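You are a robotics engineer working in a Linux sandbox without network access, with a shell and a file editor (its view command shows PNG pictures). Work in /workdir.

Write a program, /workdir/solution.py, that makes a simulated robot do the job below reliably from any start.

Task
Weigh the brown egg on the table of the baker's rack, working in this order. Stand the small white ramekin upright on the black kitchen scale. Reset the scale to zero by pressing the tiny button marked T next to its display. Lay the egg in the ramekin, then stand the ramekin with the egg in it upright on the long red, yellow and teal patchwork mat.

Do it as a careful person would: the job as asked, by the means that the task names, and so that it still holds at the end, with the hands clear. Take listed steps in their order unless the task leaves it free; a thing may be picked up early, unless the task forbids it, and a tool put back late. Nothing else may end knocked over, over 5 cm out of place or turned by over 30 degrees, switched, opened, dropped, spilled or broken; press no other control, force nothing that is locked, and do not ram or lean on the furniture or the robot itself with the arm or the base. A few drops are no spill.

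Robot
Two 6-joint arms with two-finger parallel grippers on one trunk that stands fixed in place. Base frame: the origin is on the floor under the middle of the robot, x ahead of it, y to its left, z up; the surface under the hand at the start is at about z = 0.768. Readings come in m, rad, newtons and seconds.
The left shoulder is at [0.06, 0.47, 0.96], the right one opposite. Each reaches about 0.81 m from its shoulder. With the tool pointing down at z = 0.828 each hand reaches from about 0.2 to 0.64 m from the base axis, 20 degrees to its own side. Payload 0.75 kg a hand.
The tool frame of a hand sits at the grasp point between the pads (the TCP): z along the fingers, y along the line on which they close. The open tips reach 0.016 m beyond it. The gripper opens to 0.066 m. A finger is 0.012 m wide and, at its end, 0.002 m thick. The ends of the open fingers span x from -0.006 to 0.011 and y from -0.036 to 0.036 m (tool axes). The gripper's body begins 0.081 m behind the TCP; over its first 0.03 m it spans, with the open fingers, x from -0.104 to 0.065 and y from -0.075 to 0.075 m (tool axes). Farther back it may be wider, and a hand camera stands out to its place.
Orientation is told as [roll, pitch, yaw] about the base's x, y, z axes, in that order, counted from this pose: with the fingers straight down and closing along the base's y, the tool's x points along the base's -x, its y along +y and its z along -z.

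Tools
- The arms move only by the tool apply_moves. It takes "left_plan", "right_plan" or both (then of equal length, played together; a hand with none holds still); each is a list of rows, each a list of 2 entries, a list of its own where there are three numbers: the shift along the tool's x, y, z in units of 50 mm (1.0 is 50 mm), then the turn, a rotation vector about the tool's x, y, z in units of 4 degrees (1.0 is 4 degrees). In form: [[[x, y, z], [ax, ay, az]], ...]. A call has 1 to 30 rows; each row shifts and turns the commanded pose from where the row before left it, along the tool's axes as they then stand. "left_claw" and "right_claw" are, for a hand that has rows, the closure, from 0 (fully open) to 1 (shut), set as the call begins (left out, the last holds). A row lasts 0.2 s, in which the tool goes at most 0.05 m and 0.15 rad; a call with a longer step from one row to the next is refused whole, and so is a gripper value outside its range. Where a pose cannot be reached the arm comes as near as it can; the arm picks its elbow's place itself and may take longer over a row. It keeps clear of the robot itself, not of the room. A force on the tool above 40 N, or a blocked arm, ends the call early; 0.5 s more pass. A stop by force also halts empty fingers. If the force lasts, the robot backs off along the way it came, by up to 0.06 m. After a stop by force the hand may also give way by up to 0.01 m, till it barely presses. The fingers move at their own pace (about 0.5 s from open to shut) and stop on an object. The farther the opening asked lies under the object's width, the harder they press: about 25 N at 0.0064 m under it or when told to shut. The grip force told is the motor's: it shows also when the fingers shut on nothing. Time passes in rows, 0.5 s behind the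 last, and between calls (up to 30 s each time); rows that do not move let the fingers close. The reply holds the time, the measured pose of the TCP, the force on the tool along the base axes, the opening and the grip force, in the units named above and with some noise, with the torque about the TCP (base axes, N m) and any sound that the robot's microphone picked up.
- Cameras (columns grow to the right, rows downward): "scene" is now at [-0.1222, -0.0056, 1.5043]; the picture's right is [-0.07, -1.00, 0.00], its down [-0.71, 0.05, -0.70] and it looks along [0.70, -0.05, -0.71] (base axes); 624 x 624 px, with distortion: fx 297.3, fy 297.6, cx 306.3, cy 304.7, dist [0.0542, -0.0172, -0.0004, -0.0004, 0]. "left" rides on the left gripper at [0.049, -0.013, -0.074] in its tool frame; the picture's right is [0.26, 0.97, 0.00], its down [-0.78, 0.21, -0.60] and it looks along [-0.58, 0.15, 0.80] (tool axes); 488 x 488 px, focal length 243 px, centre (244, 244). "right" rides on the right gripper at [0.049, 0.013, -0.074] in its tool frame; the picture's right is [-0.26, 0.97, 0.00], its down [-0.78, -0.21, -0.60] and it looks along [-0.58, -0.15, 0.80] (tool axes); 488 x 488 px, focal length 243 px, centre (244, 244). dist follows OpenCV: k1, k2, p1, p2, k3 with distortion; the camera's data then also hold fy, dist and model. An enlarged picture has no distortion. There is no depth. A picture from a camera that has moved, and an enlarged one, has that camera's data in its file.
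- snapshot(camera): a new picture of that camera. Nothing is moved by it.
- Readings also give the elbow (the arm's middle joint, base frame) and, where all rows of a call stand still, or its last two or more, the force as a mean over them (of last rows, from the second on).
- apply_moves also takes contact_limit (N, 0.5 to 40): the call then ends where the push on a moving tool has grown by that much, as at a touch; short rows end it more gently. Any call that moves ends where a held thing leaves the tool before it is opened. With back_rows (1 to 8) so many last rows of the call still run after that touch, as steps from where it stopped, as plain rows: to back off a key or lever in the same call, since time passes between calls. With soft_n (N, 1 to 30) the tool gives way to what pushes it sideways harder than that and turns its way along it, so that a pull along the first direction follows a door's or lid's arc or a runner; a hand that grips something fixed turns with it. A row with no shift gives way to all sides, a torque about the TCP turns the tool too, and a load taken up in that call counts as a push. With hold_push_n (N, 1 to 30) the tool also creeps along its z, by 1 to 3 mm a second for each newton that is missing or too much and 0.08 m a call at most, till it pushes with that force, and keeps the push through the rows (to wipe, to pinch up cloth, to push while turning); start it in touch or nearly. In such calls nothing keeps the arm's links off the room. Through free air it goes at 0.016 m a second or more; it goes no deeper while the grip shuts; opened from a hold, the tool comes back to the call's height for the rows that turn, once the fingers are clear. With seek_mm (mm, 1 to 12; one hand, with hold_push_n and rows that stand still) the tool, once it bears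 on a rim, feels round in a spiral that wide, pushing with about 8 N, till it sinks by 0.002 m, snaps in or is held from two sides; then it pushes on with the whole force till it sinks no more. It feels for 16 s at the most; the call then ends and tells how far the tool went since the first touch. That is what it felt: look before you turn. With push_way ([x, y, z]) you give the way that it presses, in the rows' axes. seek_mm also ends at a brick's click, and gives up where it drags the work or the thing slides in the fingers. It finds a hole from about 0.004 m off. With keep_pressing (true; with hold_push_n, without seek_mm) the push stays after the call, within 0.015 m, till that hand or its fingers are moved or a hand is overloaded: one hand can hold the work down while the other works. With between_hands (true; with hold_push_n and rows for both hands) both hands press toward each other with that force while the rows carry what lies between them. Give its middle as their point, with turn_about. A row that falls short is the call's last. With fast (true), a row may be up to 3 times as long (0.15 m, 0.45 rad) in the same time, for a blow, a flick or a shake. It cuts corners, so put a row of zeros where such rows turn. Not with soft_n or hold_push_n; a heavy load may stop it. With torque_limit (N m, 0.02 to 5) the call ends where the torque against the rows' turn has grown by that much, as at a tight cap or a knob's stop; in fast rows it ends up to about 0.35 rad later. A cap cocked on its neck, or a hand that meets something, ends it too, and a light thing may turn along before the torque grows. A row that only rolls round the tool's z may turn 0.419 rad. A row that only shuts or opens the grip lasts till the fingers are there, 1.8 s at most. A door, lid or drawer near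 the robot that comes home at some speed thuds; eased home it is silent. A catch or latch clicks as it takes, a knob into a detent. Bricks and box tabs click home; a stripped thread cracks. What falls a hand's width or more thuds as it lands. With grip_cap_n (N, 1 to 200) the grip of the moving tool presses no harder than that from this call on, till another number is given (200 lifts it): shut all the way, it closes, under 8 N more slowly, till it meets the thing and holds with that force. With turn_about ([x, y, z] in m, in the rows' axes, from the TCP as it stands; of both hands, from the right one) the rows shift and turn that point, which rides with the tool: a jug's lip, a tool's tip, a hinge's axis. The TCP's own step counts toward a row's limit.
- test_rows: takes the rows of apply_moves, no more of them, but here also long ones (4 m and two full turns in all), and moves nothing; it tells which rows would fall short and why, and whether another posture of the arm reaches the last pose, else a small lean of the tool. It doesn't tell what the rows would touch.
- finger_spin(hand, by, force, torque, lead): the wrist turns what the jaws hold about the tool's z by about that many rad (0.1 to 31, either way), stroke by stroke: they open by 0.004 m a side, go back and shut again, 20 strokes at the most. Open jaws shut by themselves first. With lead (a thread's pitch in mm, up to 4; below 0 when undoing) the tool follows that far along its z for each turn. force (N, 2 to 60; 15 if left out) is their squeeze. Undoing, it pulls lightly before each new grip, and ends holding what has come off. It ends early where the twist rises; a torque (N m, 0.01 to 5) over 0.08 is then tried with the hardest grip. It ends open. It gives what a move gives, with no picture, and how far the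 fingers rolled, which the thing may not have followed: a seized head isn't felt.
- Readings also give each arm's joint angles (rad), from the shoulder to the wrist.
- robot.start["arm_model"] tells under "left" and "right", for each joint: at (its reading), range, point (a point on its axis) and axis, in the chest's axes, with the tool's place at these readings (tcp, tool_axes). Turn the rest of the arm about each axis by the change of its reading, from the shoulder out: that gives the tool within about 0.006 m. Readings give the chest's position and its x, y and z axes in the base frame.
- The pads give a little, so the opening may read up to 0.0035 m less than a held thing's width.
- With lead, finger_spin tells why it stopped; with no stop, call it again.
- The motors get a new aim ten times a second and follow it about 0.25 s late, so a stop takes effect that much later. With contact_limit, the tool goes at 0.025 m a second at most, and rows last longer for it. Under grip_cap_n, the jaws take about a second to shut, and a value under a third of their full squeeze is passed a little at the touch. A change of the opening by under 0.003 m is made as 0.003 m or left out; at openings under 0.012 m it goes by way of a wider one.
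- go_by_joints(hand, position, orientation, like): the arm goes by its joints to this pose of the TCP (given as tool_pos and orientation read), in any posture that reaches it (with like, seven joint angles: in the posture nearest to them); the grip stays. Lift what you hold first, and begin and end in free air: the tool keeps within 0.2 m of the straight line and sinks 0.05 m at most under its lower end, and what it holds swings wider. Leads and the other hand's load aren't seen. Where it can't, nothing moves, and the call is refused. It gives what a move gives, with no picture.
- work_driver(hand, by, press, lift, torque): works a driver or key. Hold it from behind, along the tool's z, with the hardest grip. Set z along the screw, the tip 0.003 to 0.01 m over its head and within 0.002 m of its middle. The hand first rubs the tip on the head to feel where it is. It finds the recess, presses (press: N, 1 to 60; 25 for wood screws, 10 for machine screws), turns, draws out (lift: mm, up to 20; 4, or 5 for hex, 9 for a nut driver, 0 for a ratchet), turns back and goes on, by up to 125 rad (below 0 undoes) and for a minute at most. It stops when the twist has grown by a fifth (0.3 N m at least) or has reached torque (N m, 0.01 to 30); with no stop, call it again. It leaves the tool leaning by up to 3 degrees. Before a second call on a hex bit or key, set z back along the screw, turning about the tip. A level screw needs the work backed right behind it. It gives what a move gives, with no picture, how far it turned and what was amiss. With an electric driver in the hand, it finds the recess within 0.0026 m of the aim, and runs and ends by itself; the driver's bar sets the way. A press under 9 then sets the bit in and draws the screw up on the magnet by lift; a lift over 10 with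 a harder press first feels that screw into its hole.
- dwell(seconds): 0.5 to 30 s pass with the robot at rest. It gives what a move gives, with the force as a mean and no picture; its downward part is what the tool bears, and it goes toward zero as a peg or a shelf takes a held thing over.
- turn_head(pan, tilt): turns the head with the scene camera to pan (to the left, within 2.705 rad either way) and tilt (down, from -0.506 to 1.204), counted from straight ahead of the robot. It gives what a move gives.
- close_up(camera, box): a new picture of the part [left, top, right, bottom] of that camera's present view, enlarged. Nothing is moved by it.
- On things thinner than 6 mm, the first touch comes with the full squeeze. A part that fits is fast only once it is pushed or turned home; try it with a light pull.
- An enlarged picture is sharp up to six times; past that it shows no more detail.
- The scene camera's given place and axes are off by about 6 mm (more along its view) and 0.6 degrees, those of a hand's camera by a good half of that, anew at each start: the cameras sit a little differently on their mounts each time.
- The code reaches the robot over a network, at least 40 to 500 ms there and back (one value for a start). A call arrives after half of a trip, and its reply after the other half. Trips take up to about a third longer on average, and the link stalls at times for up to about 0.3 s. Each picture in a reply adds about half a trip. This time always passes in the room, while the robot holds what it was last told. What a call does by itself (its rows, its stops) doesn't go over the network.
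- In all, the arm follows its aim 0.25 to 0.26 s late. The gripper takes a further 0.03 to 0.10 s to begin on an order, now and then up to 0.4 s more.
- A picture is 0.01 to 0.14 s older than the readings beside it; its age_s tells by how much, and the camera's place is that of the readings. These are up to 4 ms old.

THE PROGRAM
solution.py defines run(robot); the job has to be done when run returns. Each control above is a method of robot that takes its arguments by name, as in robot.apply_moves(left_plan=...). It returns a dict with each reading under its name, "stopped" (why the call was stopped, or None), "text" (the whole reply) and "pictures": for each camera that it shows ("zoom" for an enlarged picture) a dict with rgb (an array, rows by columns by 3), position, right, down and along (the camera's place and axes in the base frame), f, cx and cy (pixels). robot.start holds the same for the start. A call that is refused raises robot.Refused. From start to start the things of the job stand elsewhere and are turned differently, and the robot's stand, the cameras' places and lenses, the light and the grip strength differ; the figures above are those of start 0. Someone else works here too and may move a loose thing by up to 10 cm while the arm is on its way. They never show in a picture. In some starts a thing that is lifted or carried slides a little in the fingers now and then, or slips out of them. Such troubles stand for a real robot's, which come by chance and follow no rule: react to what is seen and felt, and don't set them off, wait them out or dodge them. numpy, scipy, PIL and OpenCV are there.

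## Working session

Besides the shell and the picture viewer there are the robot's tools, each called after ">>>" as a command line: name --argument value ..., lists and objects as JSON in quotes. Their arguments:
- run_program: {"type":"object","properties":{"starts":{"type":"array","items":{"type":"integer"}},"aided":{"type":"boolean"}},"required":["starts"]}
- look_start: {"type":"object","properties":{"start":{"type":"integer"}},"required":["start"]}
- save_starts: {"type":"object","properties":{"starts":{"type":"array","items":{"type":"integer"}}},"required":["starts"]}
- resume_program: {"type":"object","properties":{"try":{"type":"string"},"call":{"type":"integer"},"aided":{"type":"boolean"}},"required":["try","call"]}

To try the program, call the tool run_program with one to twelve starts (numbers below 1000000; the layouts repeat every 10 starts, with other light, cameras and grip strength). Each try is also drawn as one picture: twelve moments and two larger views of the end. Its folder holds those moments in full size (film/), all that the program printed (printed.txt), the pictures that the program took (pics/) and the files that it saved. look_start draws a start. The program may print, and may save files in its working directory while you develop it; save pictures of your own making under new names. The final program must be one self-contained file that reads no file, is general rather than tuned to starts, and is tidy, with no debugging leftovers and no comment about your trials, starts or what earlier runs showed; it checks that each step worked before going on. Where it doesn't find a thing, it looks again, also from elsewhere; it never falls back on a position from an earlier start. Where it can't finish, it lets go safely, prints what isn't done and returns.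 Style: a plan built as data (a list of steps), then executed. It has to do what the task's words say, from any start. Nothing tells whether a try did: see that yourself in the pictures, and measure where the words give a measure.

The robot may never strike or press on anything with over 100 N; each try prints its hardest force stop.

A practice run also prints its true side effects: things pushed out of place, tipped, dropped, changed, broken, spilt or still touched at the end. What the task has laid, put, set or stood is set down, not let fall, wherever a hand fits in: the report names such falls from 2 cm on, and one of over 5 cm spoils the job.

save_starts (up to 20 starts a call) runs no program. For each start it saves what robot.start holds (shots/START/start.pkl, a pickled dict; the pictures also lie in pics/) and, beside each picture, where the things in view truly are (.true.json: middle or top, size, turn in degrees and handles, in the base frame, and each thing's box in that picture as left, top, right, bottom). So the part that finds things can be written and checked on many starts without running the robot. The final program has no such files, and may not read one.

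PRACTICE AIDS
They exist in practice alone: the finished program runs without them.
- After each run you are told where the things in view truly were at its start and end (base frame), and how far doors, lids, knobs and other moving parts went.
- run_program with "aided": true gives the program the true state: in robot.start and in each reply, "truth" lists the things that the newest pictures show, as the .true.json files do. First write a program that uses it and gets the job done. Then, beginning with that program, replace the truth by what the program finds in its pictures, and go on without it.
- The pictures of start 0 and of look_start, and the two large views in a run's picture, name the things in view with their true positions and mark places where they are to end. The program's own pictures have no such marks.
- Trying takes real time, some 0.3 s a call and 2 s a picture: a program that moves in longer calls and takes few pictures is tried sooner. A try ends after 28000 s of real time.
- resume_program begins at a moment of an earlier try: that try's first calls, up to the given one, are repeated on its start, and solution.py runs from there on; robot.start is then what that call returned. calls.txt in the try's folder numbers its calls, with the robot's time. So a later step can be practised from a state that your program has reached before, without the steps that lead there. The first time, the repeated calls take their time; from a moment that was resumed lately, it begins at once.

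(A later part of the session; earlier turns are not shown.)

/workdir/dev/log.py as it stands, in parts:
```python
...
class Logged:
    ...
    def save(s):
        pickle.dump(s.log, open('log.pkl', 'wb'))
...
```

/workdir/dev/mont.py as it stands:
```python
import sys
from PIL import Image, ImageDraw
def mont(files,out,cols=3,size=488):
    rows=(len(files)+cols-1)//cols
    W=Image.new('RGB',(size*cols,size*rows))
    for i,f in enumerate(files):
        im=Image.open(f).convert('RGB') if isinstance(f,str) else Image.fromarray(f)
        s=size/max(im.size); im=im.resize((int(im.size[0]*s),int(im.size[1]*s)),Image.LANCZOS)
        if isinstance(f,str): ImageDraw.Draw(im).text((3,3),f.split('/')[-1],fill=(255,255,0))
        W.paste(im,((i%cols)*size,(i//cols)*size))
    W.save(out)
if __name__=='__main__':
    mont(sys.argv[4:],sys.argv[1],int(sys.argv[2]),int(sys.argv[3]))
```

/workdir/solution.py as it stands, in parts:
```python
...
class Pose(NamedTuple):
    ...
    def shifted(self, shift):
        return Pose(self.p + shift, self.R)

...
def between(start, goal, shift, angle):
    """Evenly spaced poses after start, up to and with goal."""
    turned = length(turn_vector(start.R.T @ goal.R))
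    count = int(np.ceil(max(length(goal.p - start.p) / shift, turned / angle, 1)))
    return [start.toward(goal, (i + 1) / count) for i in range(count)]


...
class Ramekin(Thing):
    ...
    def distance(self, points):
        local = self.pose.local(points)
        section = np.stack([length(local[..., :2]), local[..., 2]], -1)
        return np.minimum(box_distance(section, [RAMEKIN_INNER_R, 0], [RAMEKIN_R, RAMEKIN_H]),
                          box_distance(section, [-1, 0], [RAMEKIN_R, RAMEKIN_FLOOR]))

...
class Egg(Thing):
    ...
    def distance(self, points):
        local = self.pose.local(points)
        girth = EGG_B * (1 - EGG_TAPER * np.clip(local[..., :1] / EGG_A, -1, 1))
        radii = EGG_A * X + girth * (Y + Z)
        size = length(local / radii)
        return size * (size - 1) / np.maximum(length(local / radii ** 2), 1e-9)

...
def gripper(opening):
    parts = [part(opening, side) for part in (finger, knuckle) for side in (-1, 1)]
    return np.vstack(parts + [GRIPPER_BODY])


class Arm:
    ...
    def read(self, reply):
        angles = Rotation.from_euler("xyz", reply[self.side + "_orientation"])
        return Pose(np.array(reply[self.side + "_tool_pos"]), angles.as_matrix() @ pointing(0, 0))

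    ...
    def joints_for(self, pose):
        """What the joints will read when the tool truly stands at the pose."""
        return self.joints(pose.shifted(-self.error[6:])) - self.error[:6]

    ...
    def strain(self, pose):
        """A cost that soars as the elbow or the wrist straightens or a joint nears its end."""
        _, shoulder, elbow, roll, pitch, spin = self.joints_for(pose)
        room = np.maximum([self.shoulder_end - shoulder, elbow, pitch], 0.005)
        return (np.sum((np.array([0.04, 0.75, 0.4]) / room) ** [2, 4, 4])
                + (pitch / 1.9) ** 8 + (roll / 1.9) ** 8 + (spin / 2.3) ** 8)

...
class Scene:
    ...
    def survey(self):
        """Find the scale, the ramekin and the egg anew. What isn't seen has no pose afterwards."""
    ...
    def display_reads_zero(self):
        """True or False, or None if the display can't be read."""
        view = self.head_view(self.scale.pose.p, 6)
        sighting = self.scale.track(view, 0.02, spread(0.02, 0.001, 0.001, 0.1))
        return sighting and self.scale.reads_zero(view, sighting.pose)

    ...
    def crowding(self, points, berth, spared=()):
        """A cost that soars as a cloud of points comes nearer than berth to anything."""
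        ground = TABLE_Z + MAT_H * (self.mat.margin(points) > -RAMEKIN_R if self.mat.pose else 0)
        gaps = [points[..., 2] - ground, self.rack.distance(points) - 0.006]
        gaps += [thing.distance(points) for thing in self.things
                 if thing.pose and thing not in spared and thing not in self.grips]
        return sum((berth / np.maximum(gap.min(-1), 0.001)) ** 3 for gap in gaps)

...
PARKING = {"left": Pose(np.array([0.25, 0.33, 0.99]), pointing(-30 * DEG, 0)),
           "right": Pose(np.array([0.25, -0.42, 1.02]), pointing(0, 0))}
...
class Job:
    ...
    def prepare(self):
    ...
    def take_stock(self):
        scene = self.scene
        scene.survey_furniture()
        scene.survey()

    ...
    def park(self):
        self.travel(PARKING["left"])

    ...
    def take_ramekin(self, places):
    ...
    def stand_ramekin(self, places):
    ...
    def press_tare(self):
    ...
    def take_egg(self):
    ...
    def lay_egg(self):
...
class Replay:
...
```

```bash
cd /workdir && cat src/5_job.py; cat dev/trace.py dev/run1.py dev/log.py dev/tr.sh dev/plancheck.py dev/vis.py
```

```text
# ---------------------------------------------------------------------------- doing

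PARKING = {"left": Pose(np.array([0.25, 0.33, 0.99]), pointing(-30 * DEG, 0)),
           "right": Pose(np.array([0.25, -0.42, 1.02]), pointing(0, 0))}
FINGERTIP_VIEWS = [Pose(np.array([0.225, y, 0.99]), pointing(0, tilt * DEG))
                   for y, tilt in [(0.1, -26), (0.04, -22), (0.16, -30)]]
WALL_R = (RAMEKIN_R + RAMEKIN_INNER_R) / 2
WALL = RAMEKIN_R - RAMEKIN_INNER_R
EGG_HOLD = TIP - 0.007 * Z
EGG_FORCE = 10
EGG_SKEW = 25 * DEG


def cheapest(options, what):
    """The choice of the cheapest (cost, choice) pair, unless even that one is too hard."""
    cost, choice = min(options, key=lambda option: option[0], default=(np.inf, None))
    if cost > 60:
        raise Trouble(f"there is no way to {what}")
    return choice


def holding(axes, point, at):
    """The tool pose with these axes that brings a point of the tool to a place."""
    return Pose(at - axes @ point, axes)


class Job:
    def __init__(self, robot):
        self.arm, self.spare = Arm(robot, "left"), Arm(robot, "right")
        self.scene = Scene(robot, self.arm)
        self.scale, self.ramekin, self.egg = self.scene.things
        self.taken_from = None
        self.presses = 0
        self.tared = self.weighed = False

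    def prepare(self):
        self.spare.go(PARKING["right"], 0.035)
        for pose in FINGERTIP_VIEWS:
            self.arm.go(pose, 0.035, OPEN)
            if self.scene.calibrate():
                break
        self.arm.go(PARKING["left"], 0.035)
        self.scene.aim_head(0.0)

    def take_stock(self):
        scene = self.scene
        scene.survey_furniture()
        scene.survey()

    # Moves that all steps share.

    def outward(self, point):
        return heading(point - self.arm.shoulder)

    def travel(self, goal, opening=None):
        self.arm.follow(self.scene.route(goal, 0.011 if self.scene.grips else 0.02), opening)

    def park(self):
        self.travel(PARKING["left"])

    def see(self, thing):
        """Look at a thing with the hand camera, and return how far it is from where it was thought."""
        before = self.arm.pose.local(thing.pose.p)
        if thing not in self.scene.look() and thing not in self.scene.look(0.12):
            raise Trouble(f"the {thing.name} isn't where it was")
        return length(self.arm.pose.local(thing.pose.p) - before)

    def close_in(self, thing, choose, opening, height):
        """Bring the hand to a height above the pose that choose gives, and return that pose."""
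        for _ in range(4):
            goal = choose()
            self.travel(goal.shifted(0.02 * Z - 0.055 * goal.R[:, 2]), OPEN)
            if self.see(thing) > 0.03:
                continue
            goal = choose()
            offset = goal.p - thing.pose.p
            self.arm.settle(goal.shifted(height * Z), 0.003, opening=opening)
            if self.see(thing) < 0.008:
                return Pose(thing.pose.p + offset, goal.R)
            self.arm.go(self.arm.pose.shifted(0.02 * Z))
        raise Trouble(f"the {thing.name} doesn't stay put")

    def take(self, things, force, widths):
        """Shut the fingers, lift a little, and make sure that the thing came along."""
        arm, scene = self.arm, self.scene
        self.taken_from = things[0].pose.p
        arm.grip(0, force)
        scene.grips = {thing: arm.pose.inverse() @ thing.pose for thing in things}
        if widths[0] < arm.opening < widths[1]:
            arm.settle(arm.pose.shifted(0.014 * Z), 0.004, 0.005)
        if not widths[0] < arm.opening < widths[1]:
            scene.grips = {}
            raise Trouble(f"the {things[0].name} isn't in the fingers")
        scene.look()

    def let_go(self, opening, shift=np.zeros(3)):
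        """Open no wider than needed, and draw the fingers up and away."""
        arm, scene = self.arm, self.scene
        scene.carry_along()
        for thing in scene.grips:
            scene.relocate(thing, thing.pose, 0.004)
        scene.grips = {}
        goal = arm.pose.shifted(shift)
        arm.go(goal, opening=opening, learn=False)
        arm.go(goal.shifted(0.03 * Z), 0.006)

    def placings(self, grip, places, spared):
        """Ways to bring a held thing to any of the (cost, point) places, keeping its lean to the tool."""
        level = grip.inverse()
        azimuth = heading(np.cross(level.R[:, 1], Z))
        for (cost, point), swing in product(places, np.arange(-45, 46, 15) * DEG):
            pose = Pose(point, turn((self.outward(point) + swing - azimuth) * Z)) @ level
            yield cost + swing ** 2 + self.scene.effort(pose, 0.02, spared), pose

    # The ramekin.

    def pan_places(self):
        spots = np.vstack([np.zeros(3), circle(0.015, count=4)])
        return [(60 * length(spot), self.scale.pose(PAN + spot)) for spot in spots]

    def mat_places(self):
        mat = self.scene.mat
        spots = mat.pose(grid(np.arange(-0.19, 0.2, 0.01), [-0.012, 0, 0.012], [0]))
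        spots = spots[np.argsort(length(spots - self.arm.shoulder))[:18]]
        return [((0.028 / max(mat.margin(spot), 0.001)) ** 4, spot) for spot in spots]

    def rim_grasp(self, azimuth, tilt, side, depth):
        axes = pointing(azimuth, tilt)
        wall = self.ramekin.pose.p + side * WALL_R * axes[:, 1] + (RAMEKIN_H - depth / 2) * Z
        return holding(axes, TIP - depth / 2 / np.cos(tilt) * Z, wall)

    def choose_rim_grasp(self, places, depth):
        """A grasp of the wall that suits the places too; with the egg inside, beside the egg."""
        ramekin, loaded, options = self.ramekin, self.scene.egg_in_ramekin, []
        spared = [ramekin, self.egg] if loaded else [ramekin]
        for tilt, side in product(np.arange(0, 46, 5) * DEG, (-1, 1)):
            grip = self.rim_grasp(0, tilt, side, depth).inverse() @ Pose(ramekin.pose.p)
            later = min(cost for cost, _ in self.placings(grip, places, spared))
            for swing in np.arange(-100, 101, 10) * DEG:
                pose = self.rim_grasp(self.outward(ramekin.pose.p) + swing, tilt, side, depth)
                gap = self.egg.distance(pose(finger(WALL + 0.002, -side))).min() if loaded else 1
                cost = (max(0.002 - gap, 0) / 0.0012) ** 2 + swing ** 2 / 2 + 2 * tilt ** 2
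                options.append((cost + later + self.scene.effort(pose, 0.03, spared), pose))
        return cheapest(options, "take the ramekin")

    def take_ramekin(self, places):
        arm, ramekin = self.arm, self.ramekin
        loaded = self.scene.egg_in_ramekin
        depth, opening = (0.009, 0.015) if loaded else (0.018, 0.032)
        grasp = self.close_in(ramekin, lambda: self.choose_rim_grasp(places(self), depth), opening, 0.032)
        out = unit((grasp.p - ramekin.pose.p) @ grasp.R[:, 1] * grasp.R[:, 1])
        arm.settle(grasp.shifted((depth + 0.006) * Z), 0.0012 if loaded else 0.003, 0.004)
        arm.go(grasp.shifted(0.002 * out * loaded), 0.003, learn=False)
        self.scene.look()
        if arm.pose.p[2] - grasp.p[2] > 0.005:
            raise Trouble("a finger doesn't get into the ramekin")
        self.take([ramekin, self.egg] if loaded else [ramekin], 200, (0.003, 0.014))

    def stand_ramekin(self, places):
        arm, scene, ramekin = self.arm, self.scene, self.ramekin

        def choose():
            return cheapest(self.placings(scene.grips[ramekin], places(self), []), "stand the ramekin there")

        self.travel(choose().shifted(0.014 * Z))
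        scene.look()
        goal = choose()
        arm.settle(goal.shifted(0.008 * Z), 0.003, 0.01)
        arm.go(goal.shifted(-0.004 * Z), 0.003, learn=False)
        scene.carry_along()
        out = unit(flat(goal.p - ramekin.pose.p) @ goal.R[:, 1] * goal.R[:, 1])
        self.let_go(*((0.015, 0.002 * out) if self.egg in scene.grips else (0.03,)))

    # The button.

    def choose_press(self):
        button = self.scale.pose(BUTTON)
        options = []
        for swing, tilt in product(np.arange(-60, 61, 15) * DEG, np.arange(0, 31, 5) * DEG):
            pose = holding(pointing(self.outward(button) + swing, tilt), TIP, button)
            options.append((swing ** 2 + 8 * tilt ** 2 + self.scene.effort(pose, 0, [self.scale]), pose))
        return cheapest(options, "press the button")

    def press_tare(self):
        arm = self.arm
        touch = self.close_in(self.scale, self.choose_press, 0.05, 0.02)
        arm.grip(0)
        arm.settle(touch.shifted(0.006 * Z), 0.0012, 0.005)
        self.presses += 1
        arm.go(touch.shifted(-0.011 * min(self.presses, 4) * Z), 0.003, learn=False)
        arm.go(touch.shifted(0.025 * Z), 0.008, learn=False)

    # The egg.

    def egg_releases(self, grip):
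        """Ways to hold the egg in the ramekin's mouth. It is as long as that is wide, so it must slant."""
        nest = self.ramekin.pose.p + NEST
        for swing, tilt in product(np.arange(-45, 46, 15) * DEG, np.arange(-20, 46, 5) * DEG):
            pose = holding(pointing(self.outward(nest) + swing, tilt), grip.p, nest)
            slant = np.arcsin(abs((pose @ grip).R[2, 0]))
            cost = ((slant - 45 * DEG) / (8 * DEG)) ** 2 + 4 * swing ** 2 + 2 * tilt ** 2
            yield cost + self.scene.effort(pose, 0.05, [self.ramekin, self.egg]), pose

    def choose_egg_grasp(self):
        """Across the egg's waist if that can be reached, else askew, in order to fetch it nearer."""
        egg, options = self.egg, []
        for tilt in np.arange(0, 61, 5) * DEG:
            grip = holding(pointing(0, tilt), EGG_HOLD, np.zeros(3)).inverse()
            later = min(cost for cost, _ in self.egg_releases(grip))
            for skew in np.arange(-180, 180, 7.5) * DEG:
                if abs(wrap(egg.pose.yaw + skew - self.outward(egg.pose.p))) < 100 * DEG:
                    askew, stagger = abs(wrap(skew, np.pi)), abs(np.sin(2 * skew))
                    hold = EGG_HOLD - 0.004 * stagger * np.sin(tilt) * Z
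                    pose = holding(pointing(egg.pose.yaw + skew, tilt), hold, egg.pose.p)
                    cost = 8 * stagger ** 2 + (later if askew < EGG_SKEW else 20)
                    options.append((cost + 2 * tilt ** 2 + self.scene.effort(pose, OPEN, [egg]), pose))
        return cheapest(options, "take the egg")

    def take_egg(self):
        for _ in range(3):
            grasp = self.close_in(self.egg, self.choose_egg_grasp, OPEN, 0.025)
            self.arm.settle(grasp, 0.002, 0.005)
            self.see(self.egg)
            self.take([self.egg], EGG_FORCE, (0.034, 0.061))
            if self.arm.opening < 2 * EGG_B + 0.004:
                return
            self.fetch_egg()
        raise Trouble("the egg can't be taken by its waist")

    def choose_egg_berth(self):
        """A free place on the table where the egg will lie end-on to the arm."""
        scene, grip, options = self.scene, self.scene.grips[self.egg], []
        level = turn(-self.egg.pose.yaw * Z) @ self.arm.pose.R
        level = turn(np.cross((level @ grip.R)[:, 0], X)) @ level
        spots = np.c_[TABLE_AREA, np.full(len(TABLE_AREA), self.egg.rests_at)][::7]
        room = np.min([scene.rack.table_margin(spots), scene.rack.distance(spots) - 0.02,
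                       -self.scale.margin(spots), -scene.mat.margin(spots) - RAMEKIN_R + 0.02], 0)
        costs = ((0.05 / np.maximum(room, 0.001)) ** 4 + ((length(spots - self.arm.shoulder) - 0.63) / 0.03) ** 2
                 + 10 * length(spots - self.egg.pose.p))
        for i, swing, end, roll in product(np.argsort(costs)[:40:4], np.arange(-45, 46, 15) * DEG, (0, np.pi),
                                           np.arange(-30, 31, 15) * DEG):
            axes = turn((self.outward(spots[i]) + swing + end) * Z) @ turn(roll * X) @ level
            pose = holding(axes, grip.p, spots[i])
            options.append((costs[i] + 8 * swing ** 2 + roll ** 2 + scene.effort(pose, OPEN), pose))
        return cheapest(options, "lay the egg down nearer")

    def fetch_egg(self):
        goal = self.choose_egg_berth()
        self.travel(goal.shifted(0.012 * Z))
        self.arm.go(goal.shifted(-0.002 * Z), 0.003, learn=False)
        self.let_go(OPEN)

    def over_ramekin(self, axes):
        """The pose with the held egg over the ramekin's middle, as low as the fingers fit in."""
        pose = holding(axes, self.scene.grips[self.egg].p, self.ramekin.pose.p + NEST)
        fingers = pose(np.vstack([finger(self.arm.opening + 0.006, side) for side in (-1, 1)]))
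        heights = np.arange(0.002, 0.03, 0.001)
        gaps = self.ramekin.distance(fingers + heights[:, None, None] * Z).min(1)
        return pose.shifted(heights[np.argmax(gaps > 0)] * Z)

    def choose_egg_release(self):
        return cheapest(self.egg_releases(self.scene.grips[self.egg]), "lay the egg in the ramekin")

    def lay_egg(self):
        arm = self.arm
        for _ in range(3):
            axes = self.choose_egg_release().R
            self.travel(self.over_ramekin(axes).shifted(0.032 * Z))
            if self.see(self.ramekin) < 0.015:
                break
        arm.settle(self.over_ramekin(axes).shifted(0.022 * Z), 0.0015, 0.008)
        self.see(self.ramekin)
        arm.settle(self.over_ramekin(axes), 0.002, 0.003)
        self.scene.look()
        self.let_go(min(arm.opening + 0.007, OPEN))
np.set_printoptions(suppress=True, linewidth=200, precision=1)
def _wrap(cls, name, after):
    f = getattr(cls, name)
    def g(self, *a, **k):
        t0 = time.process_time()
        r = f(self, *a, **k); after(self, r, time.process_time() - t0, *a, **k); return r
    setattr(cls, name, g)
def _n(robot): return robot.i if isinstance(robot, Replay) else len(robot.log) - 1
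_out = open('trace.txt', 'w')
def say(*a): print(*a, file=_out, flush=True)
def _follow(s, r, dt, path, *a, **k):
    g = path[-1]
    say(_n(s.robot), s.side[0], 'move', len(path), g.p * 1000, 'miss', (s.pose.p - g.p) * 1000, 'q', ((s.joints(s.reading) - s.joints_for(g)) * 1000).round(), 'F', s.reply[s.side + '_force'], 'w', s.opening, 't', s.reply['time'])
_wrap(Arm, 'follow', _follow)
_wrap(Arm, 'grip', lambda s, r, dt, *a: say(_n(s.robot), 'grip', a, r, s.reply['left_finger_force']))
def _show(t): return f"{t.name} {t.pose.p * 1000} y{t.pose.yaw / DEG:.0f} t{np.arccos(np.clip(t.pose.R[2, 2], -1, 1)) / DEG:.0f}" if t.pose else t.name + ' none'
_wrap(Scene, 'look', lambda s, r, dt, *a: say(_n(s.robot), f'look {dt:.1f}s', [_show(t) for t in r], 'e', s.arm.error[:6] / DEG, s.arm.error[6:] * 1000, [(t.name, g.p * 1000) for t, g in s.grips.items()]))
_wrap(Scene, 'survey', lambda s, r, dt, *a: say(_n(s.robot), f'survey {dt:.1f}s', [_show(t) for t in s.things + [s.mat, s.rack]]))
_wrap(Scene, 'calibrate', lambda s, r, dt: say(_n(s.robot), 'calibrate', r, (s.mount.p - s.told_mount.p) * 1000))
_wrap(Scene, 'display_reads_zero', lambda s, r, dt: say(_n(s.robot), 'zero?', r))
_wrap(Scene, 'route', lambda s, r, dt, g, b: say(f'  route {dt:.1f}s top', round(max(p.p[2] for p in r), 3)))
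def _pose(s, r, dt, *a):
    say(f'  choose {dt:.1f}s az', round(heading(np.cross(r.R[:, 1], Z)) / DEG), 'tilt', round(np.arccos(-r.R[2, 2]) / DEG), 'q', s.arm.joints_for(r).round(2).tolist())
for _name in [n for n in dir(Job) if n.startswith('choose')]: _wrap(Job, _name, _pose)
def run(robot):
    if not isinstance(robot, Replay): robot = Logged(robot)
    try:
        job = Job(robot); sc = job.scene
        job.prepare(); job.take_stock(); sc.display_reads_zero()
        job.take_ramekin(Job.pan_places); job.stand_ramekin(Job.pan_places); job.park(); sc.survey(); sc.display_reads_zero()
        job.press_tare(); job.park(); sc.display_reads_zero()
        job.take_egg(); job.lay_egg(); job.park(); sc.survey(); sc.display_reads_zero()
        job.take_ramekin(Job.mat_places); job.stand_ramekin(Job.mat_places); job.park(); sc.survey(); sc.display_reads_zero()
    except Trouble as e:
        print('TROUBLE', e); say('TROUBLE', e)
    finally:
        if isinstance(robot, Logged): robot.save()


# ---- development only
import pickle, time
class Logged:
    def __init__(s, robot):
        s._r = robot; s.start = robot.start; s.Refused = robot.Refused; s.log = [('start', None, robot.start)]
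    def __getattr__(s, name):
        def call(**k):
            r = getattr(s._r, name)(**k); s.log.append((name, k, r)); return r
        return call
    def save(s):
        pickle.dump(s.log, open('log.pkl', 'wb'))
class Replay:
    class Refused(Exception): pass
    class End(BaseException): pass
    def __init__(s, run):
        s.log = pickle.load(open(run + '/log.pkl', 'rb')); s.start = s.log[0][2]; s.i = 0
    def __getattr__(s, name):
        def call(**k):
            s.i += 1
            if s.i >= len(s.log) or s.log[s.i][0] != name: raise Replay.End(f'{s.i} {name}')
            return s.log[s.i][2]
        return call
#!/bin/sh
# compact trace: tr.sh run [from-call]
awk -v from=${2:-0} '{ if ($1 ~ /^[0-9]+$/) n=$1; if (n+0>=from) print }' $1/trace.txt | grep -v '  route' | sed -E "s/ +/ /g; s/\[ /[/g; s/ \]/]/g; s/ q \[[^]]*\] F/ F/; s/array//g; s/'//g; s/ l move [0-9]+//; s/, mat .*//; s/ t [0-9.]+$//" | cut -c1-${3:-200}
exec(open('/workdir/dev/vis.py').read()); exec(load_src())
np.set_printoptions(suppress=True,linewidth=200,precision=2)
_ch=cheapest
def cheapest(o,w):
    o=list(o); global last; last=min(c for c,_ in o); return min(o,key=lambda x:x[0])[1]
def d(job,p): return f"c{last:.0f} az{heading(np.cross(p.R[:,1],Z))/DEG:.0f} t{np.arcsin(p.R[:,2]@np.cross(p.R[:,1],Z))/DEG:.0f} q{job.arm.joints(p)[1:]}"
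for s in range(10):
    class R: start=pickle.load(open(f'/workdir/shots/{s}/start.pkl','rb'))
    T={t['name']:t for t in json.load(open(f'/workdir/shots/{s}/pics/000_scene.true.json'))['things']}
    job=Job(R); sc=job.scene; c=np.array(T['kitchen scale']['centre']); off=flat(c-[.52,.26,0])
    sc.scale.pose=Pose(c+[-.0865,0,.009]); sc.ramekin.pose=Pose(np.array(T['ramekin']['centre'])-.017*Z); sc.egg.pose=Pose(np.array(T['hen egg']['centre']),turn(T['hen egg']['yaw']*DEG*Z))
    sc.mat.pose=Pose(np.array([.481,-.183,.775])+off,turn(np.pi/2*Z)); sc.rack.pose=Pose(np.array([.586,.045,.77])+off)
    t0=time.time(); g=job.choose_rim_grasp(job.pan_places(),.018); print(s,'ram',d(job,g))
    sc.ramekin.pose=Pose(sc.scale.pose(PAN)); 
    for _ in range(2):
        g=job.choose_egg_grasp(); skew=wrap(heading(np.cross(g.R[:,1],Z))-sc.egg.pose.yaw,np.pi)/DEG; print('  egg',d(job,g),'skew',round(skew))
        job.arm.reading=g; sc.grips={sc.egg:g.inverse()@sc.egg.pose}
        if abs(skew)<25: break
        g=job.choose_egg_berth(); sc.egg.pose=g@sc.grips[sc.egg]; sc.grips={}; print('  berth',d(job,g),sc.egg.pose.p)
    g=job.choose_egg_release(); sc.egg.pose=g@sc.grips[sc.egg]; print('  rel',d(job,g),'slant',round(np.arcsin(sc.egg.pose.R[2,0])/DEG)); sc.grips={}
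    sc.egg.pose=Pose(sc.egg.pose.p,turn(sc.egg.pose.yaw*Z)@turn(-np.sign(sc.egg.pose.R[2,0])*.4*Y))
    g=job.choose_rim_grasp(job.mat_places(),.009); gap=min(sc.egg.distance(g(finger(.01,k))).min() for k in(-1,1)); print('  ram2',d(job,g),'gap',round(gap*1000,1))
    grip=g.inverse()@sc.ramekin.pose; p=cheapest(job.placings(grip,job.mat_places(),[sc.ramekin,sc.egg]),''); print('  mat',d(job,p),'margin',round(float(sc.mat.margin(p(grip.p)))*1000),round(time.time()-t0,1))
import pickle, json, sys, time, glob
from PIL import Image
sys.path.insert(0,'/workdir/dev')
from mont import mont
def load_src():
    return ''.join(open(f).read() for f in sorted(glob.glob('/workdir/src/*.py')))
def draw(view,items):
    im=np.clip(view.rgb,0,255).astype(np.uint8).copy()
    for th,pose,col in items:
        pts,_=th.outline(view,pose)
        for u in view.pixels(pose(pts)):
            if abs(u).max()<3000: cv2.circle(im,(int(u[0]),int(u[1])),1,col,-1)
    return im
```

```bash
cd /workdir && ls runs | tail -8; dev/tr.sh runs/010_start0 0 190 | tail -60; echo; dev/tr.sh runs/010_start6 0 190 | tail -12; ls runs/010_start0 runs/010_start0/pics | head -80
```

```text
004_start5
006_start0
007_start0
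007_start8
008_start0
009_start0
010_start0
010_start6
2 [225. 100. 990.] miss [0.3 -1.6 -2.7] F [7.1, -10.1, 2.8] w 0.066
3 calibrate True [0.1 2.1 1.2]
4 [250. 330. 990.] miss [1.2 -1.6 -1.] F [0.7, 2.4, 2.0] w 0.066
8 survey 1.9s [scale [441.6 265.5 788.] y0 t0, ramekin [514.9 103.8 770.] y-16 t0, egg [605.4 120.2 791.2] y-14 t0
9 zero? True
 choose 0.5s az -49 tilt 15 q [-0.72, 1.0, 1.02, -0.04, 0.87, 0.16]
10 [481.5 93.3 876.1] miss [-1.5 -0.2 0.3] F [2.8, -3.3, 0.8] w 0.066
11 look 0.2s [ramekin [516.6 104.2 770.] y-16 t0, egg [602.6 119.3 791.2] y-20 t0] e [0.1 0.1 0. -0.3 0.3 -0.3] [10.4 2.7 -0.4] []
 choose 0.4s az -49 tilt 15 q [-0.74, 0.98, 1.05, -0.03, 0.85, 0.14]
12 [492.7 82.9 835.] miss [-1. 1.1 2.1] F [-8.5, 7.6, -1.8] w 0.0321
13 look 0.1s [ramekin [516.9 104.2 770.] y-16 t0, egg [602.2 119.3 791.2] y-24 t0] e [0.1 0.1 0. -0.4 0.3 -0.6] [11.1 2.8 -0.2] []
14 [492.9 82.9 827.] miss [1.6 -0.7 1.9] F [11.5, -9.7, -1.2] w 0.0321
15 [492.9 82.9 803.] miss [-0.4 -0.6 0.9] F [-0.7, 0.9, -3.0] w 0.0321
16 look 0.1s [ramekin [516.9 104.2 770.] y-16 t0] e [0.1 0. 0. -0.5 0.5 -0.7] [12.1 2.4 -0.3] []
17 grip (0, 200) 0.0099 24.5
18 [493.2 82.1 818.6] miss [-0.6 1.5 -1.3] F [1.5, -1.9, -3.2] w 0.0099
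19 look 0.1s [ramekin [515.4 104.6 783.8] y-17 t3] e [0.1 0. 0. -0.5 0.5 -0.7] [12.1 2.4 -0.3] [(ramekin, ([8.3, 30.7, 32.5]))]
20 [535.2 239.3 837.] miss [-1.8 -0.3 -0.8] F [-8.6, 5.2, -3.4] w 0.0099
21 look 0.1s [ramekin [543.9 266.2 801.] y10 t1] e [0.1 0. 0. -0.5 0.5 -0.7] [12.1 2.4 -0.3] [(ramekin, ([8.3, 30.6, 32.4]))]
22 [535.2 239.3 830.9] miss [0.2 -2.2 0.2] F [-1.6, 1.0, -2.2] w 0.0099
23 [535.2 239.3 818.9] miss [1.7 -1.8 5.1] F [0.3, 1.2, 2.5] w 0.0099
24 [536.9 237.5 824.] miss [-1.1 -0. -0.3] F [0.3, 0.3, -1.7] w 0.03
25 [536.9 237.5 854.] miss [0.6 -0.9 0.3] F [9.8, -5.0, -1.1] w 0.03
26 [250. 330. 990.] miss [2.2 -0.1 1.2] F [0.2, 2.1, 0.4] w 0.03
27 survey 1.0s [scale [441.6 265.5 788.] y0 t0, ramekin [548.4 264.1 789.1] y9 t1, egg [605.4 120.2 791.2] y-15 t0
28 zero? False
 choose 0.0s az -34 tilt 0 q [-0.62, 0.76, 1.43, 0.01, 0.94, -0.01]
29 [443.7 209.4 882.] miss [-0.4 2.4 -0.8] F [-3.0, 2.2, -2.4] w 0.066
30 look 0.2s [scale [445.3 263.1 788.] y-0 t0, ramekin [547.1 264.8 789.] y9 t1, egg [601.6 122. 791.3] y-12 t4] e [0.1 0.1 0.1 -0.4 0.7 -1.] [13.7 1.4 -0.6] []
 choose 0.0s az -34 tilt 0 q [-0.62, 0.77, 1.42, 0.01, 0.94, -0.0]
31 [446.7 207. 827.] miss [-0.9 -1.4 2.5] F [-3.7, 2.8, -2.0] w 0.0501
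32 look 0.1s [scale [445.5 262.8 788.] y-0 t0, egg [601.2 122.4 791.3] y-12 t5] e [0.1 0.1 0.2 -0.4 0.6 -1.2] [13.9 1.3 0.5] []
33 grip (0,) 0.0 19.5
34 [447. 206.7 813.] miss [-0.4 0.9 0.1] F [-5.0, 4.3, -3.5] w 0.0
35 [447. 206.7 796.] miss [0.9 -0.1 7.4] F [-7.5, 5.7, 6.8] w 0.0
36 [447. 206.7 832.] miss [-0.2 -0.4 0.7] F [-6.5, 3.8, -2.3] w 0.0
37 [250. 330. 990.] miss [2.6 -1.7 0.6] F [-3.1, 0.7, -1.1] w 0.0
38 zero? True
 choose 0.5s az -12 tilt 35 q [-0.67, 1.04, 1.05, 0.52, 0.53, -0.81]
39 [566.9 129.7 864.9] miss [-2.7 -0. 0.6] F [-9.4, 9.2, -2.5] w 0.0657
40 look 0.1s [egg [600.9 122.5 791.3] y-14 t5] e [0.1 0.2 0.3 -0.6 0.8 -1.2] [14.2 1.2 0.4] []
 choose 0.7s az -14 tilt 35 q [-0.66, 1.03, 1.06, 0.49, 0.5, -0.74]
41 [597.5 123.3 824.8] miss [-1.1 -0.4 2.5] F [-8.9, 7.1, -1.8] w 0.0657
42 look 0.1s [egg [601.6 122. 791.3] y-15 t5] e [0.1 0.1 0.2 -0.8 0.9 -1.2] [13.4 1.7 1.] []
43 [598.1 122.9 799.8] miss [0.1 -0.5 1.6] F [-3.9, 4.1, -0.9] w 0.0657
44 look 0.1s [egg [601.8 121.9 791.3] y-15 t6] e [0.1 -0. 0.3 -0.8 0.9 -1.3] [13.4 1.7 1.5] []
45 grip (0, 10) 0.042 9.4
46 [598.1 121.5 816.7] miss [-0.4 -0.5 -1.4] F [4.3, -2.6, -3.4] w 0.042
47 look 0.0s [egg [600.8 119.8 804.1] y-13 t4] e [0.1 -0. 0.3 -0.8 0.9 -1.3] [13.4 1.7 1.5] [(egg, ([3.9, -0.3, 10.3]))]
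 choose 0.1s az -23 tilt 10 q [-0.41, 1.07, 0.77, 0.01, 1.46, 0.01]
48 [552.4 262.9 869.5] miss [-0.3 0. -2.] F [19.3, -10.0, 0.6] w 0.042
49 look 0.1s [egg [547.1 265.9 855.5] y-24 t40, ramekin [547.1 264.8 789.1] y10 t1] e [0.1 0.1 0.3 -0.6 0.7 -1.2] [13.2 1.9 1.] [(egg, ([3.6, -0.6, 11.2]))]
50 [552.5 263.2 859.5] miss [0.2 0.3 1.5] F [-5.3, 3.2, -2.2] w 0.042
51 [552.5 263.2 859.5] miss [-1.1 0.4 0.5] F [-17.8, 8.5, -4.7] w 0.042
52 look 0.1s [egg [545.8 265.8 849.6] y-24 t40, ramekin [547.2 264.8 789.1] y10 t1] e [0.1 0.1 0.3 -0.6 0.7 -1.1] [13. 2. 1.] [(egg, ([3.6, -0.6, 11.2]))]
53 [552.5 263.2 837.5] miss [0.6 0.2 -0.2] F [13.8, -6.2, 0.4] w 0.042
54 look 0.1s [egg [546.9 265.7 827.3] y-24 t40, ramekin [548. 264.7 789.] y12 t1] e [0. 0. 0.4 -0.4 0.2 -0.7] [11.2 2.3 2.2] [(egg, ([3.7, -0.6, 11.2]))]
55 [552.2 264. 837.7] miss [0.6 -0.9 0.9] F [-1.5, 0.8, -1.7] w 0.0489
56 [552.2 264. 867.7] miss [0. 0.1 -0.8] F [20.6, -9.4, 1.1] w 0.0489
TROUBLE there is no free way

31 [388.7 101.3 827.] miss [-0.7 -1.3 1.4] F [-0.3, 0.3, -1.8] w 0.0499
32 look 0.3s [scale [386.9 158.2 788.] y-0 t0, egg [657.9 3.4 791.1] y-150 t2] e [0. 0. -0.1 0.6 -0.8 -0.5] [-3.8 -2.1 -1.9] []
33 grip (0,) 0.0 25.4
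34 [387.8 101.7 813.] miss [1.4 -0.5 0.3] F [6.0, -5.9, -1.2] w 0.0
35 [387.8 101.7 813.] miss [0.5 -1.6 0.8] F [4.7, -5.8, -2.0] w 0.0
36 [387.8 101.7 813.] miss [0.3 0.7 1.8] F [-5.6, 6.9, -2.1] w 0.0
37 [387.8 101.7 813.] miss [-0.2 -0.1 -0.9] F [-1.4, 1.0, -2.8] w 0.0
38 [387.8 101.7 796.] miss [0.4 -0.6 7.9] F [-3.6, 4.0, 6.5] w 0.0
39 [387.8 101.7 832.] miss [0.2 0.3 0.5] F [-1.7, 2.2, -2.0] w 0.0
40 [250. 330. 990.] miss [1.7 0.5 -0.1] F [1.1, 1.5, 3.0] w 0.0
41 zero? True
TROUBLE there is no way to take the egg
runs/010_start0:
calls.txt
film
film.png
log.pkl
pics
printed.txt
solution.py
trace.txt

runs/010_start0/pics:
000_left.json
000_left.png
000_right.json
000_right.png
000_scene.json
000_scene.png
004_zoom.json
004_zoom.png
007_scene.json
007_scene.png
008_zoom.json
008_zoom.png
009_zoom.json
009_zoom.png
010_zoom.json
010_zoom.png
013_left.json
013_left.png
015_left.json
015_left.png
019_left.json
019_left.png
023_left.json
023_left.png
025_left.json
025_left.png
034_zoom.json
034_zoom.png
035_zoom.json
035_zoom.png
038_left.json
038_left.png
040_left.json
040_left.png
048_zoom.json
048_zoom.png
051_left.json
051_left.png
053_left.json
053_left.png
056_left.json
056_left.png
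059_left.json
059_left.png
062_left.json
062_left.png
065_left.json
065_left.png
068_left.json
068_left.png
```

View /workdir/runs/010_start0/film.png

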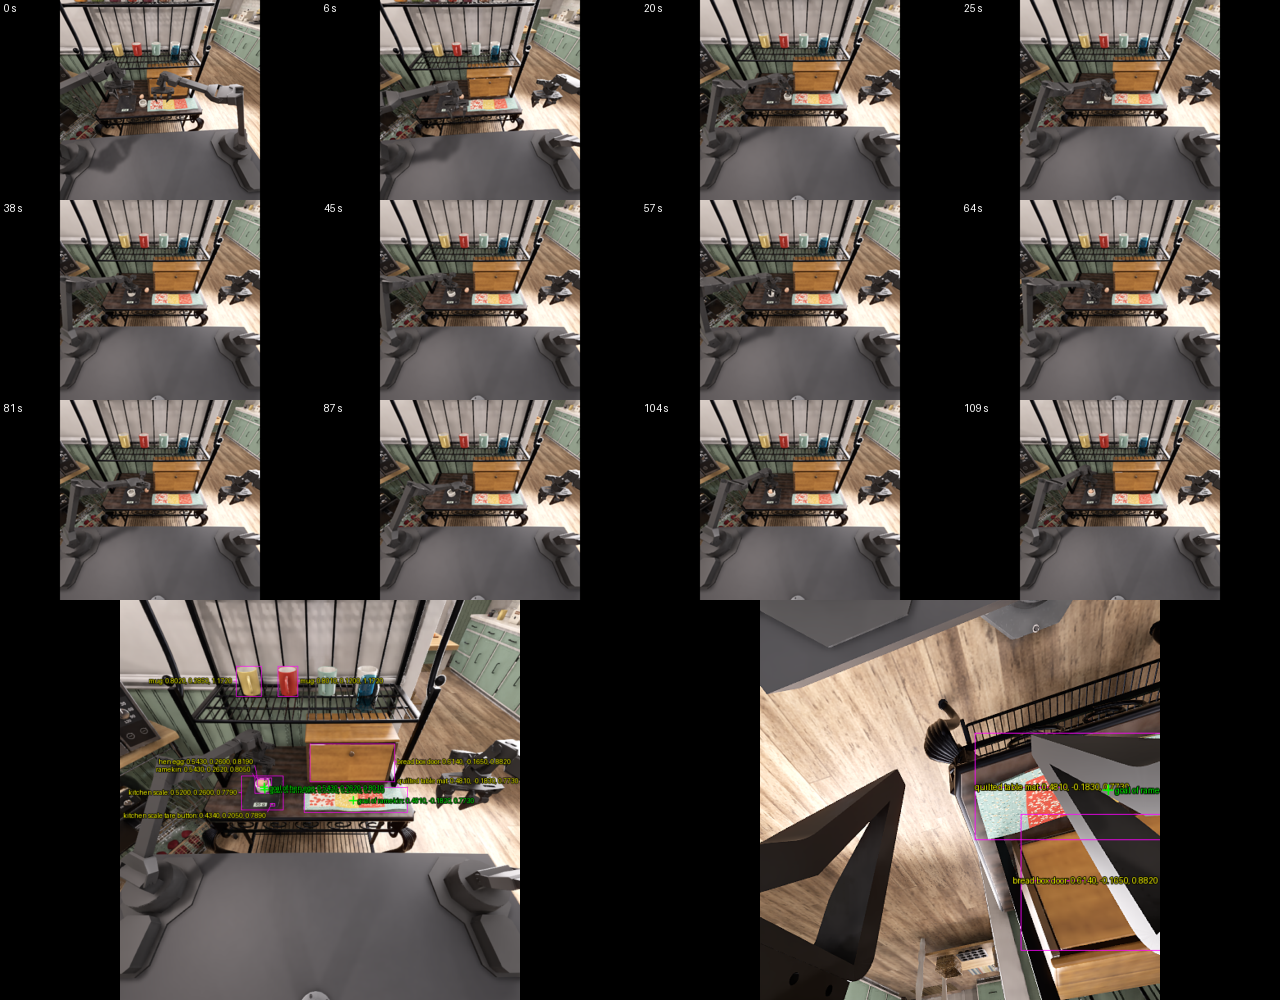

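```bash
cd /workdir && cat > t.py <<'EOF'
exec(open('/workdir/dev/vis.py').read()); exec(open('runs/010_start0/solution.py').read().replace("open('trace.txt', 'w')","open('/tmp/trace.txt','w')"))
robot=Replay('runs/010_start0')
job = Job(robot); sc = job.scene
job.prepare(); job.take_stock(); sc.display_reads_zero()
job.take_ramekin(Job.pan_places); job.stand_ramekin(Job.pan_places); job.park(); sc.survey(); sc.display_reads_zero()
job.press_tare(); job.park(); sc.display_reads_zero()
job.take_egg(); job.lay_egg()
arm=job.arm
start=arm.pose; goal=PARKING['left']
print(arm.strain(start), arm.joints_for(start))
shape=gripper(arm.opening)
for h in (0,.01,.02,.04,.06):
    p=start.shifted(h*Z); print(h, arm.strain(p), sc.crowding(p(shape),.01), [ (t.name, round(t.distance(p(shape)).min(),4)) for t in sc.things+[sc.rack]])
for p in between(start,goal,.018,.12):
    print(p.p*1000, round(arm.strain(p),1), round(sc.crowding(p(shape),.01),1), [ (t.name, round(t.distance(p(shape)).min(),4)) for t in sc.things+[sc.rack]])
print(sc.rack.pose)
EOF
python3 t.py
```

```text
1.4290522911607217 [-0.4  1.   0.7  0.   1.6  0. ]
0 1.4290522911607217 1000.9160366348789 [('scale', np.float64(0.0624)), ('ramekin', np.float64(0.0264)), ('egg', np.float64(0.0105)), ('bread box', np.float64(0.0029))]
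0.01 1.5856795751277584 1000.214634155518 [('scale', np.float64(0.0724)), ('ramekin', np.float64(0.0364)), ('egg', np.float64(0.0174)), ('bread box', np.float64(-0.0071))]
0.02 1.7833413473616335 1000.0749806893651 [('scale', np.float64(0.0824)), ('ramekin', np.float64(0.0463)), ('egg', np.float64(0.0252)), ('bread box', np.float64(-0.0171))]
0.04 2.3678972540031604 1000.0176804240275 [('scale', np.float64(0.1024)), ('ramekin', np.float64(0.0663)), ('egg', np.float64(0.0428)), ('bread box', np.float64(-0.0371))]
0.06 3.43147463511326 1000.0067953673046 [('scale', np.float64(0.1224)), ('ramekin', np.float64(0.0863)), ('egg', np.float64(0.0613)), ('bread box', np.float64(-0.0458))]
[536.3 267.5 873.3] 0.8 1000.5 [('scale', np.float64(0.0689)), ('ramekin', np.float64(0.033)), ('egg', np.float64(0.013)), ('bread box', np.float64(-0.0043))]
[520.4 271.  879.8] 0.5 1000.1 [('scale', np.float64(0.0754)), ('ramekin', np.float64(0.0399)), ('egg', np.float64(0.0213)), ('bread box', np.float64(-0.0102))]
[504.5 274.5 886.3] 0.3 245.6 [('scale', np.float64(0.0819)), ('ramekin', np.float64(0.0476)), ('egg', np.float64(0.0338)), ('bread box', np.float64(0.0076))]
[488.6 277.9 892.8] 0.2 0.2 [('scale', np.float64(0.0884)), ('ramekin', np.float64(0.0581)), ('egg', np.float64(0.0484)), ('bread box', np.float64(0.0254))]
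[472.7 281.4 899.3] 0.2 0.0 [('scale', np.float64(0.0949)), ('ramekin', np.float64(0.0709)), ('egg', np.float64(0.0641)), ('bread box', np.float64(0.0432))]
[456.8 284.9 905.7] 0.2 0.0 [('scale', np.float64(0.1014)), ('ramekin', np.float64(0.0851)), ('egg', np.float64(0.0802)), ('bread box', np.float64(0.061))]
[440.9 288.3 912.2] 0.1 0.0 [('scale', np.float64(0.1079)), ('ramekin', np.float64(0.1001)), ('egg', np.float64(0.0967)), ('bread box', np.float64(0.0703))]
[425.  291.8 918.7] 0.1 0.0 [('scale', np.float64(0.1146)), ('ramekin', np.float64(0.1158)), ('egg', np.float64(0.1133)), ('bread box', np.float64(0.0755))]
[409.1 295.3 925.2] 0.1 0.0 [('scale', np.float64(0.1211)), ('ramekin', np.float64(0.1318)), ('egg', np.float64(0.1299)), ('bread box', np.float64(0.0845))]
[393.2 298.8 931.7] 0.1 0.0 [('scale', np.float64(0.1286)), ('ramekin', np.float64(0.148)), ('egg', np.float64(0.1467)), ('bread box', np.float64(0.0965))]
[377.2 302.2 938.2] 0.1 0.0 [('scale', np.float64(0.1379)), ('ramekin', np.float64(0.1645)), ('egg', np.float64(0.1636)), ('bread box', np.float64(0.1103))]
[361.3 305.7 944.6] 0.1 0.0 [('scale', np.float64(0.1485)), ('ramekin', np.float64(0.1811)), ('egg', np.float64(0.1804)), ('bread box', np.float64(0.1255))]
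[345.4 309.2 951.1] 0.1 0.0 [('scale', np.float64(0.1602)), ('ramekin', np.float64(0.1978)), ('egg', np.float64(0.1974)), ('bread box', np.float64(0.1415))]
[329.5 312.6 957.6] 0.1 0.0 [('scale', np.float64(0.1728)), ('ramekin', np.float64(0.2146)), ('egg', np.float64(0.2139)), ('bread box', np.float64(0.1582))]
[313.6 316.1 964.1] 0.1 0.0 [('scale', np.float64(0.1861)), ('ramekin', np.float64(0.2315)), ('egg', np.float64(0.2286)), ('bread box', np.float64(0.1753))]
[297.7 319.6 970.6] 0.1 0.0 [('scale', np.float64(0.2)), ('ramekin', np.float64(0.2484)), ('egg', np.float64(0.2438)), ('bread box', np.float64(0.1925))]
[281.8 323.1 977. ] 0.1 0.0 [('scale', np.float64(0.2143)), ('ramekin', np.float64(0.2654)), ('egg', np.float64(0.2595)), ('bread box', np.float64(0.2098))]
[265.9 326.5 983.5] 0.1 0.0 [('scale', np.float64(0.229)), ('ramekin', np.float64(0.2824)), ('egg', np.float64(0.2755)), ('bread box', np.float64(0.2271))]
[250. 330. 990.] 0.1 0.0 [('scale', np.float64(0.2439)), ('ramekin', np.float64(0.2994)), ('egg', np.float64(0.2918)), ('bread box', np.float64(0.2444))]
Pose(p=array([0.6, 0. , 0.8]), R=array([[ 1.,  0.,  0.],
       [-0.,  1.,  0.],
       [ 0.,  0.,  1.]]))
```

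```bash
cd /workdir && python3 - <<'EOF'
import json,pickle,numpy as np
T=json.load(open('shots/0/pics/000_scene.true.json'))
for t in T['things']: print({k:v for k,v in t.items() if k!='handles'})
s=pickle.load(open('shots/0/start.pkl','rb'))
m=s['arm_model']['left']; print(m)
p=s['pictures']['scene']; print({k:v for k,v in p.items() if k!='rgb'})
from PIL import Image
im=Image.fromarray(p['rgb']); im.crop((60,130,520,400)).resize((1380,810),Image.LANCZOS).save('m0.png')
EOF
```

```text
{'name': 'ramekin', 'centre': [0.506, 0.101, 0.787], 'size': [0.072, 0.072, 0.035], 'yaw': -1.0, 'tilt': 0, 'foot_top_z': [0.77, 0.805], 'box': [246, 310, 271, 335]}
{'name': 'kitchen scale pan', 'top': [0.538, 0.26, 0.788], 'size': [0.146, 0.14], 'yaw': -90.0}
{'name': 'kitchen scale tare button', 'centre': [0.434, 0.205, 0.789], 'moves': 'slides', 'axis': [0.0, 0.0, -1.0], 'now': -0.0, 'shut_open': [0.0, 0.002], 'box': [219, 340, 225, 344]}
{'name': 'hen egg', 'centre': [0.595, 0.117, 0.791], 'size': [0.056, 0.043, 0.042], 'yaw': -16.0, 'tilt': 0, 'foot_top_z': [0.77, 0.812], 'box': [248, 294, 262, 309]}
{'name': 'quilted table mat', 'centre': [0.481, -0.183, 0.773], 'corners': [[0.413, 0.058, 0.773], [0.414, -0.419, 0.773], [0.552, -0.424, 0.773], [0.551, 0.052, 0.773]], 'top_z': 0.775, 'own_corners': [[0.552, -0.424, 0.773], [0.551, 0.052, 0.773], [0.413, 0.058, 0.773], [0.414, -0.419, 0.773]], 'lies_open': 1.0, 'box': [272, 305, 431, 349]}
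{'name': 'bread box door', 'centre': [0.614, -0.165, 0.882], 'moves': 'turns', 'axis': [0.0, -1.0, 0.0], 'pivot': [0.59, -0.165, 0.788], 'now': -0.0, 'shut_open': [0.0, 92.0], 'box': [278, 241, 406, 302]}
{'name': 'kitchen scale', 'centre': [0.52, 0.26, 0.779], 'size': [0.17, 0.22, 0.018], 'yaw': -90.0, 'tilt': 0, 'foot_top_z': [0.77, 0.788], 'box': [173, 296, 238, 353]}
{'name': 'blue canning jar', 'centre': [0.665, -0.2, 1.181], 'size': [0.08, 0.078, 0.11], 'yaw': 90.0, 'tilt': 0, 'foot_top_z': [1.126, 1.236], 'box': [344, 142, 378, 197]}
{'at': [0.87162, 0.10489, 0.0, 1.37235, -0.0007, 1.67674, 0.87022], 'range': [[-3.05433, 3.05433], [-1.81514, 1.22173], [0.0, 0.0], [0.03491, 3.10669], [-3.05433, 3.05433], [-1.8326, 2.19911], [-3.05433, 3.05433]], 'point': [[0.06, 0.47, -0.048], [0.06, 0.47, 0.0], [0.06, 0.47, 0.0], [0.1183, 0.4006, 0.2921], [0.2465, 0.2482, 0.3108], [0.3105, 0.172, 0.3201], [0.3097, 0.1731, 0.2154]], 'axis': [[0.0, 0.0, -1.0], [0.7654, 0.6435, 0.0], [0.0, 0.0, 0.0], [0.7654, 0.6435, 0.0], [-0.6407, 0.7621, -0.0934], [0.7654, 0.6436, 0.0007], [0.0075, -0.0099, 0.9999]], 'slides': [False, False, False, False, False, False, False], 'tcp': [0.3091, 0.174, 0.1204], 'tool_axes': [[-1.0, 0.0005, 0.0067], [0.0006, 1.0, 0.0099], [-0.0067, 0.0099, -0.9999]]}
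{'position': array([-0.1222, -0.0056,  1.5043]), 'right': array([-0.066 , -0.9978,  0.    ]), 'down': array([-0.711 ,  0.0471, -0.7016]), 'along': array([ 0.7001, -0.0463, -0.7126]), 'f': 297.3, 'cx': 306.3, 'cy': 304.7, 'fy': 297.6, 'dist': array([ 0.0542, -0.0172, -0.0004, -0.0004,  0.    ]), 'model': 'radial', 'age_s': 0.048}
```

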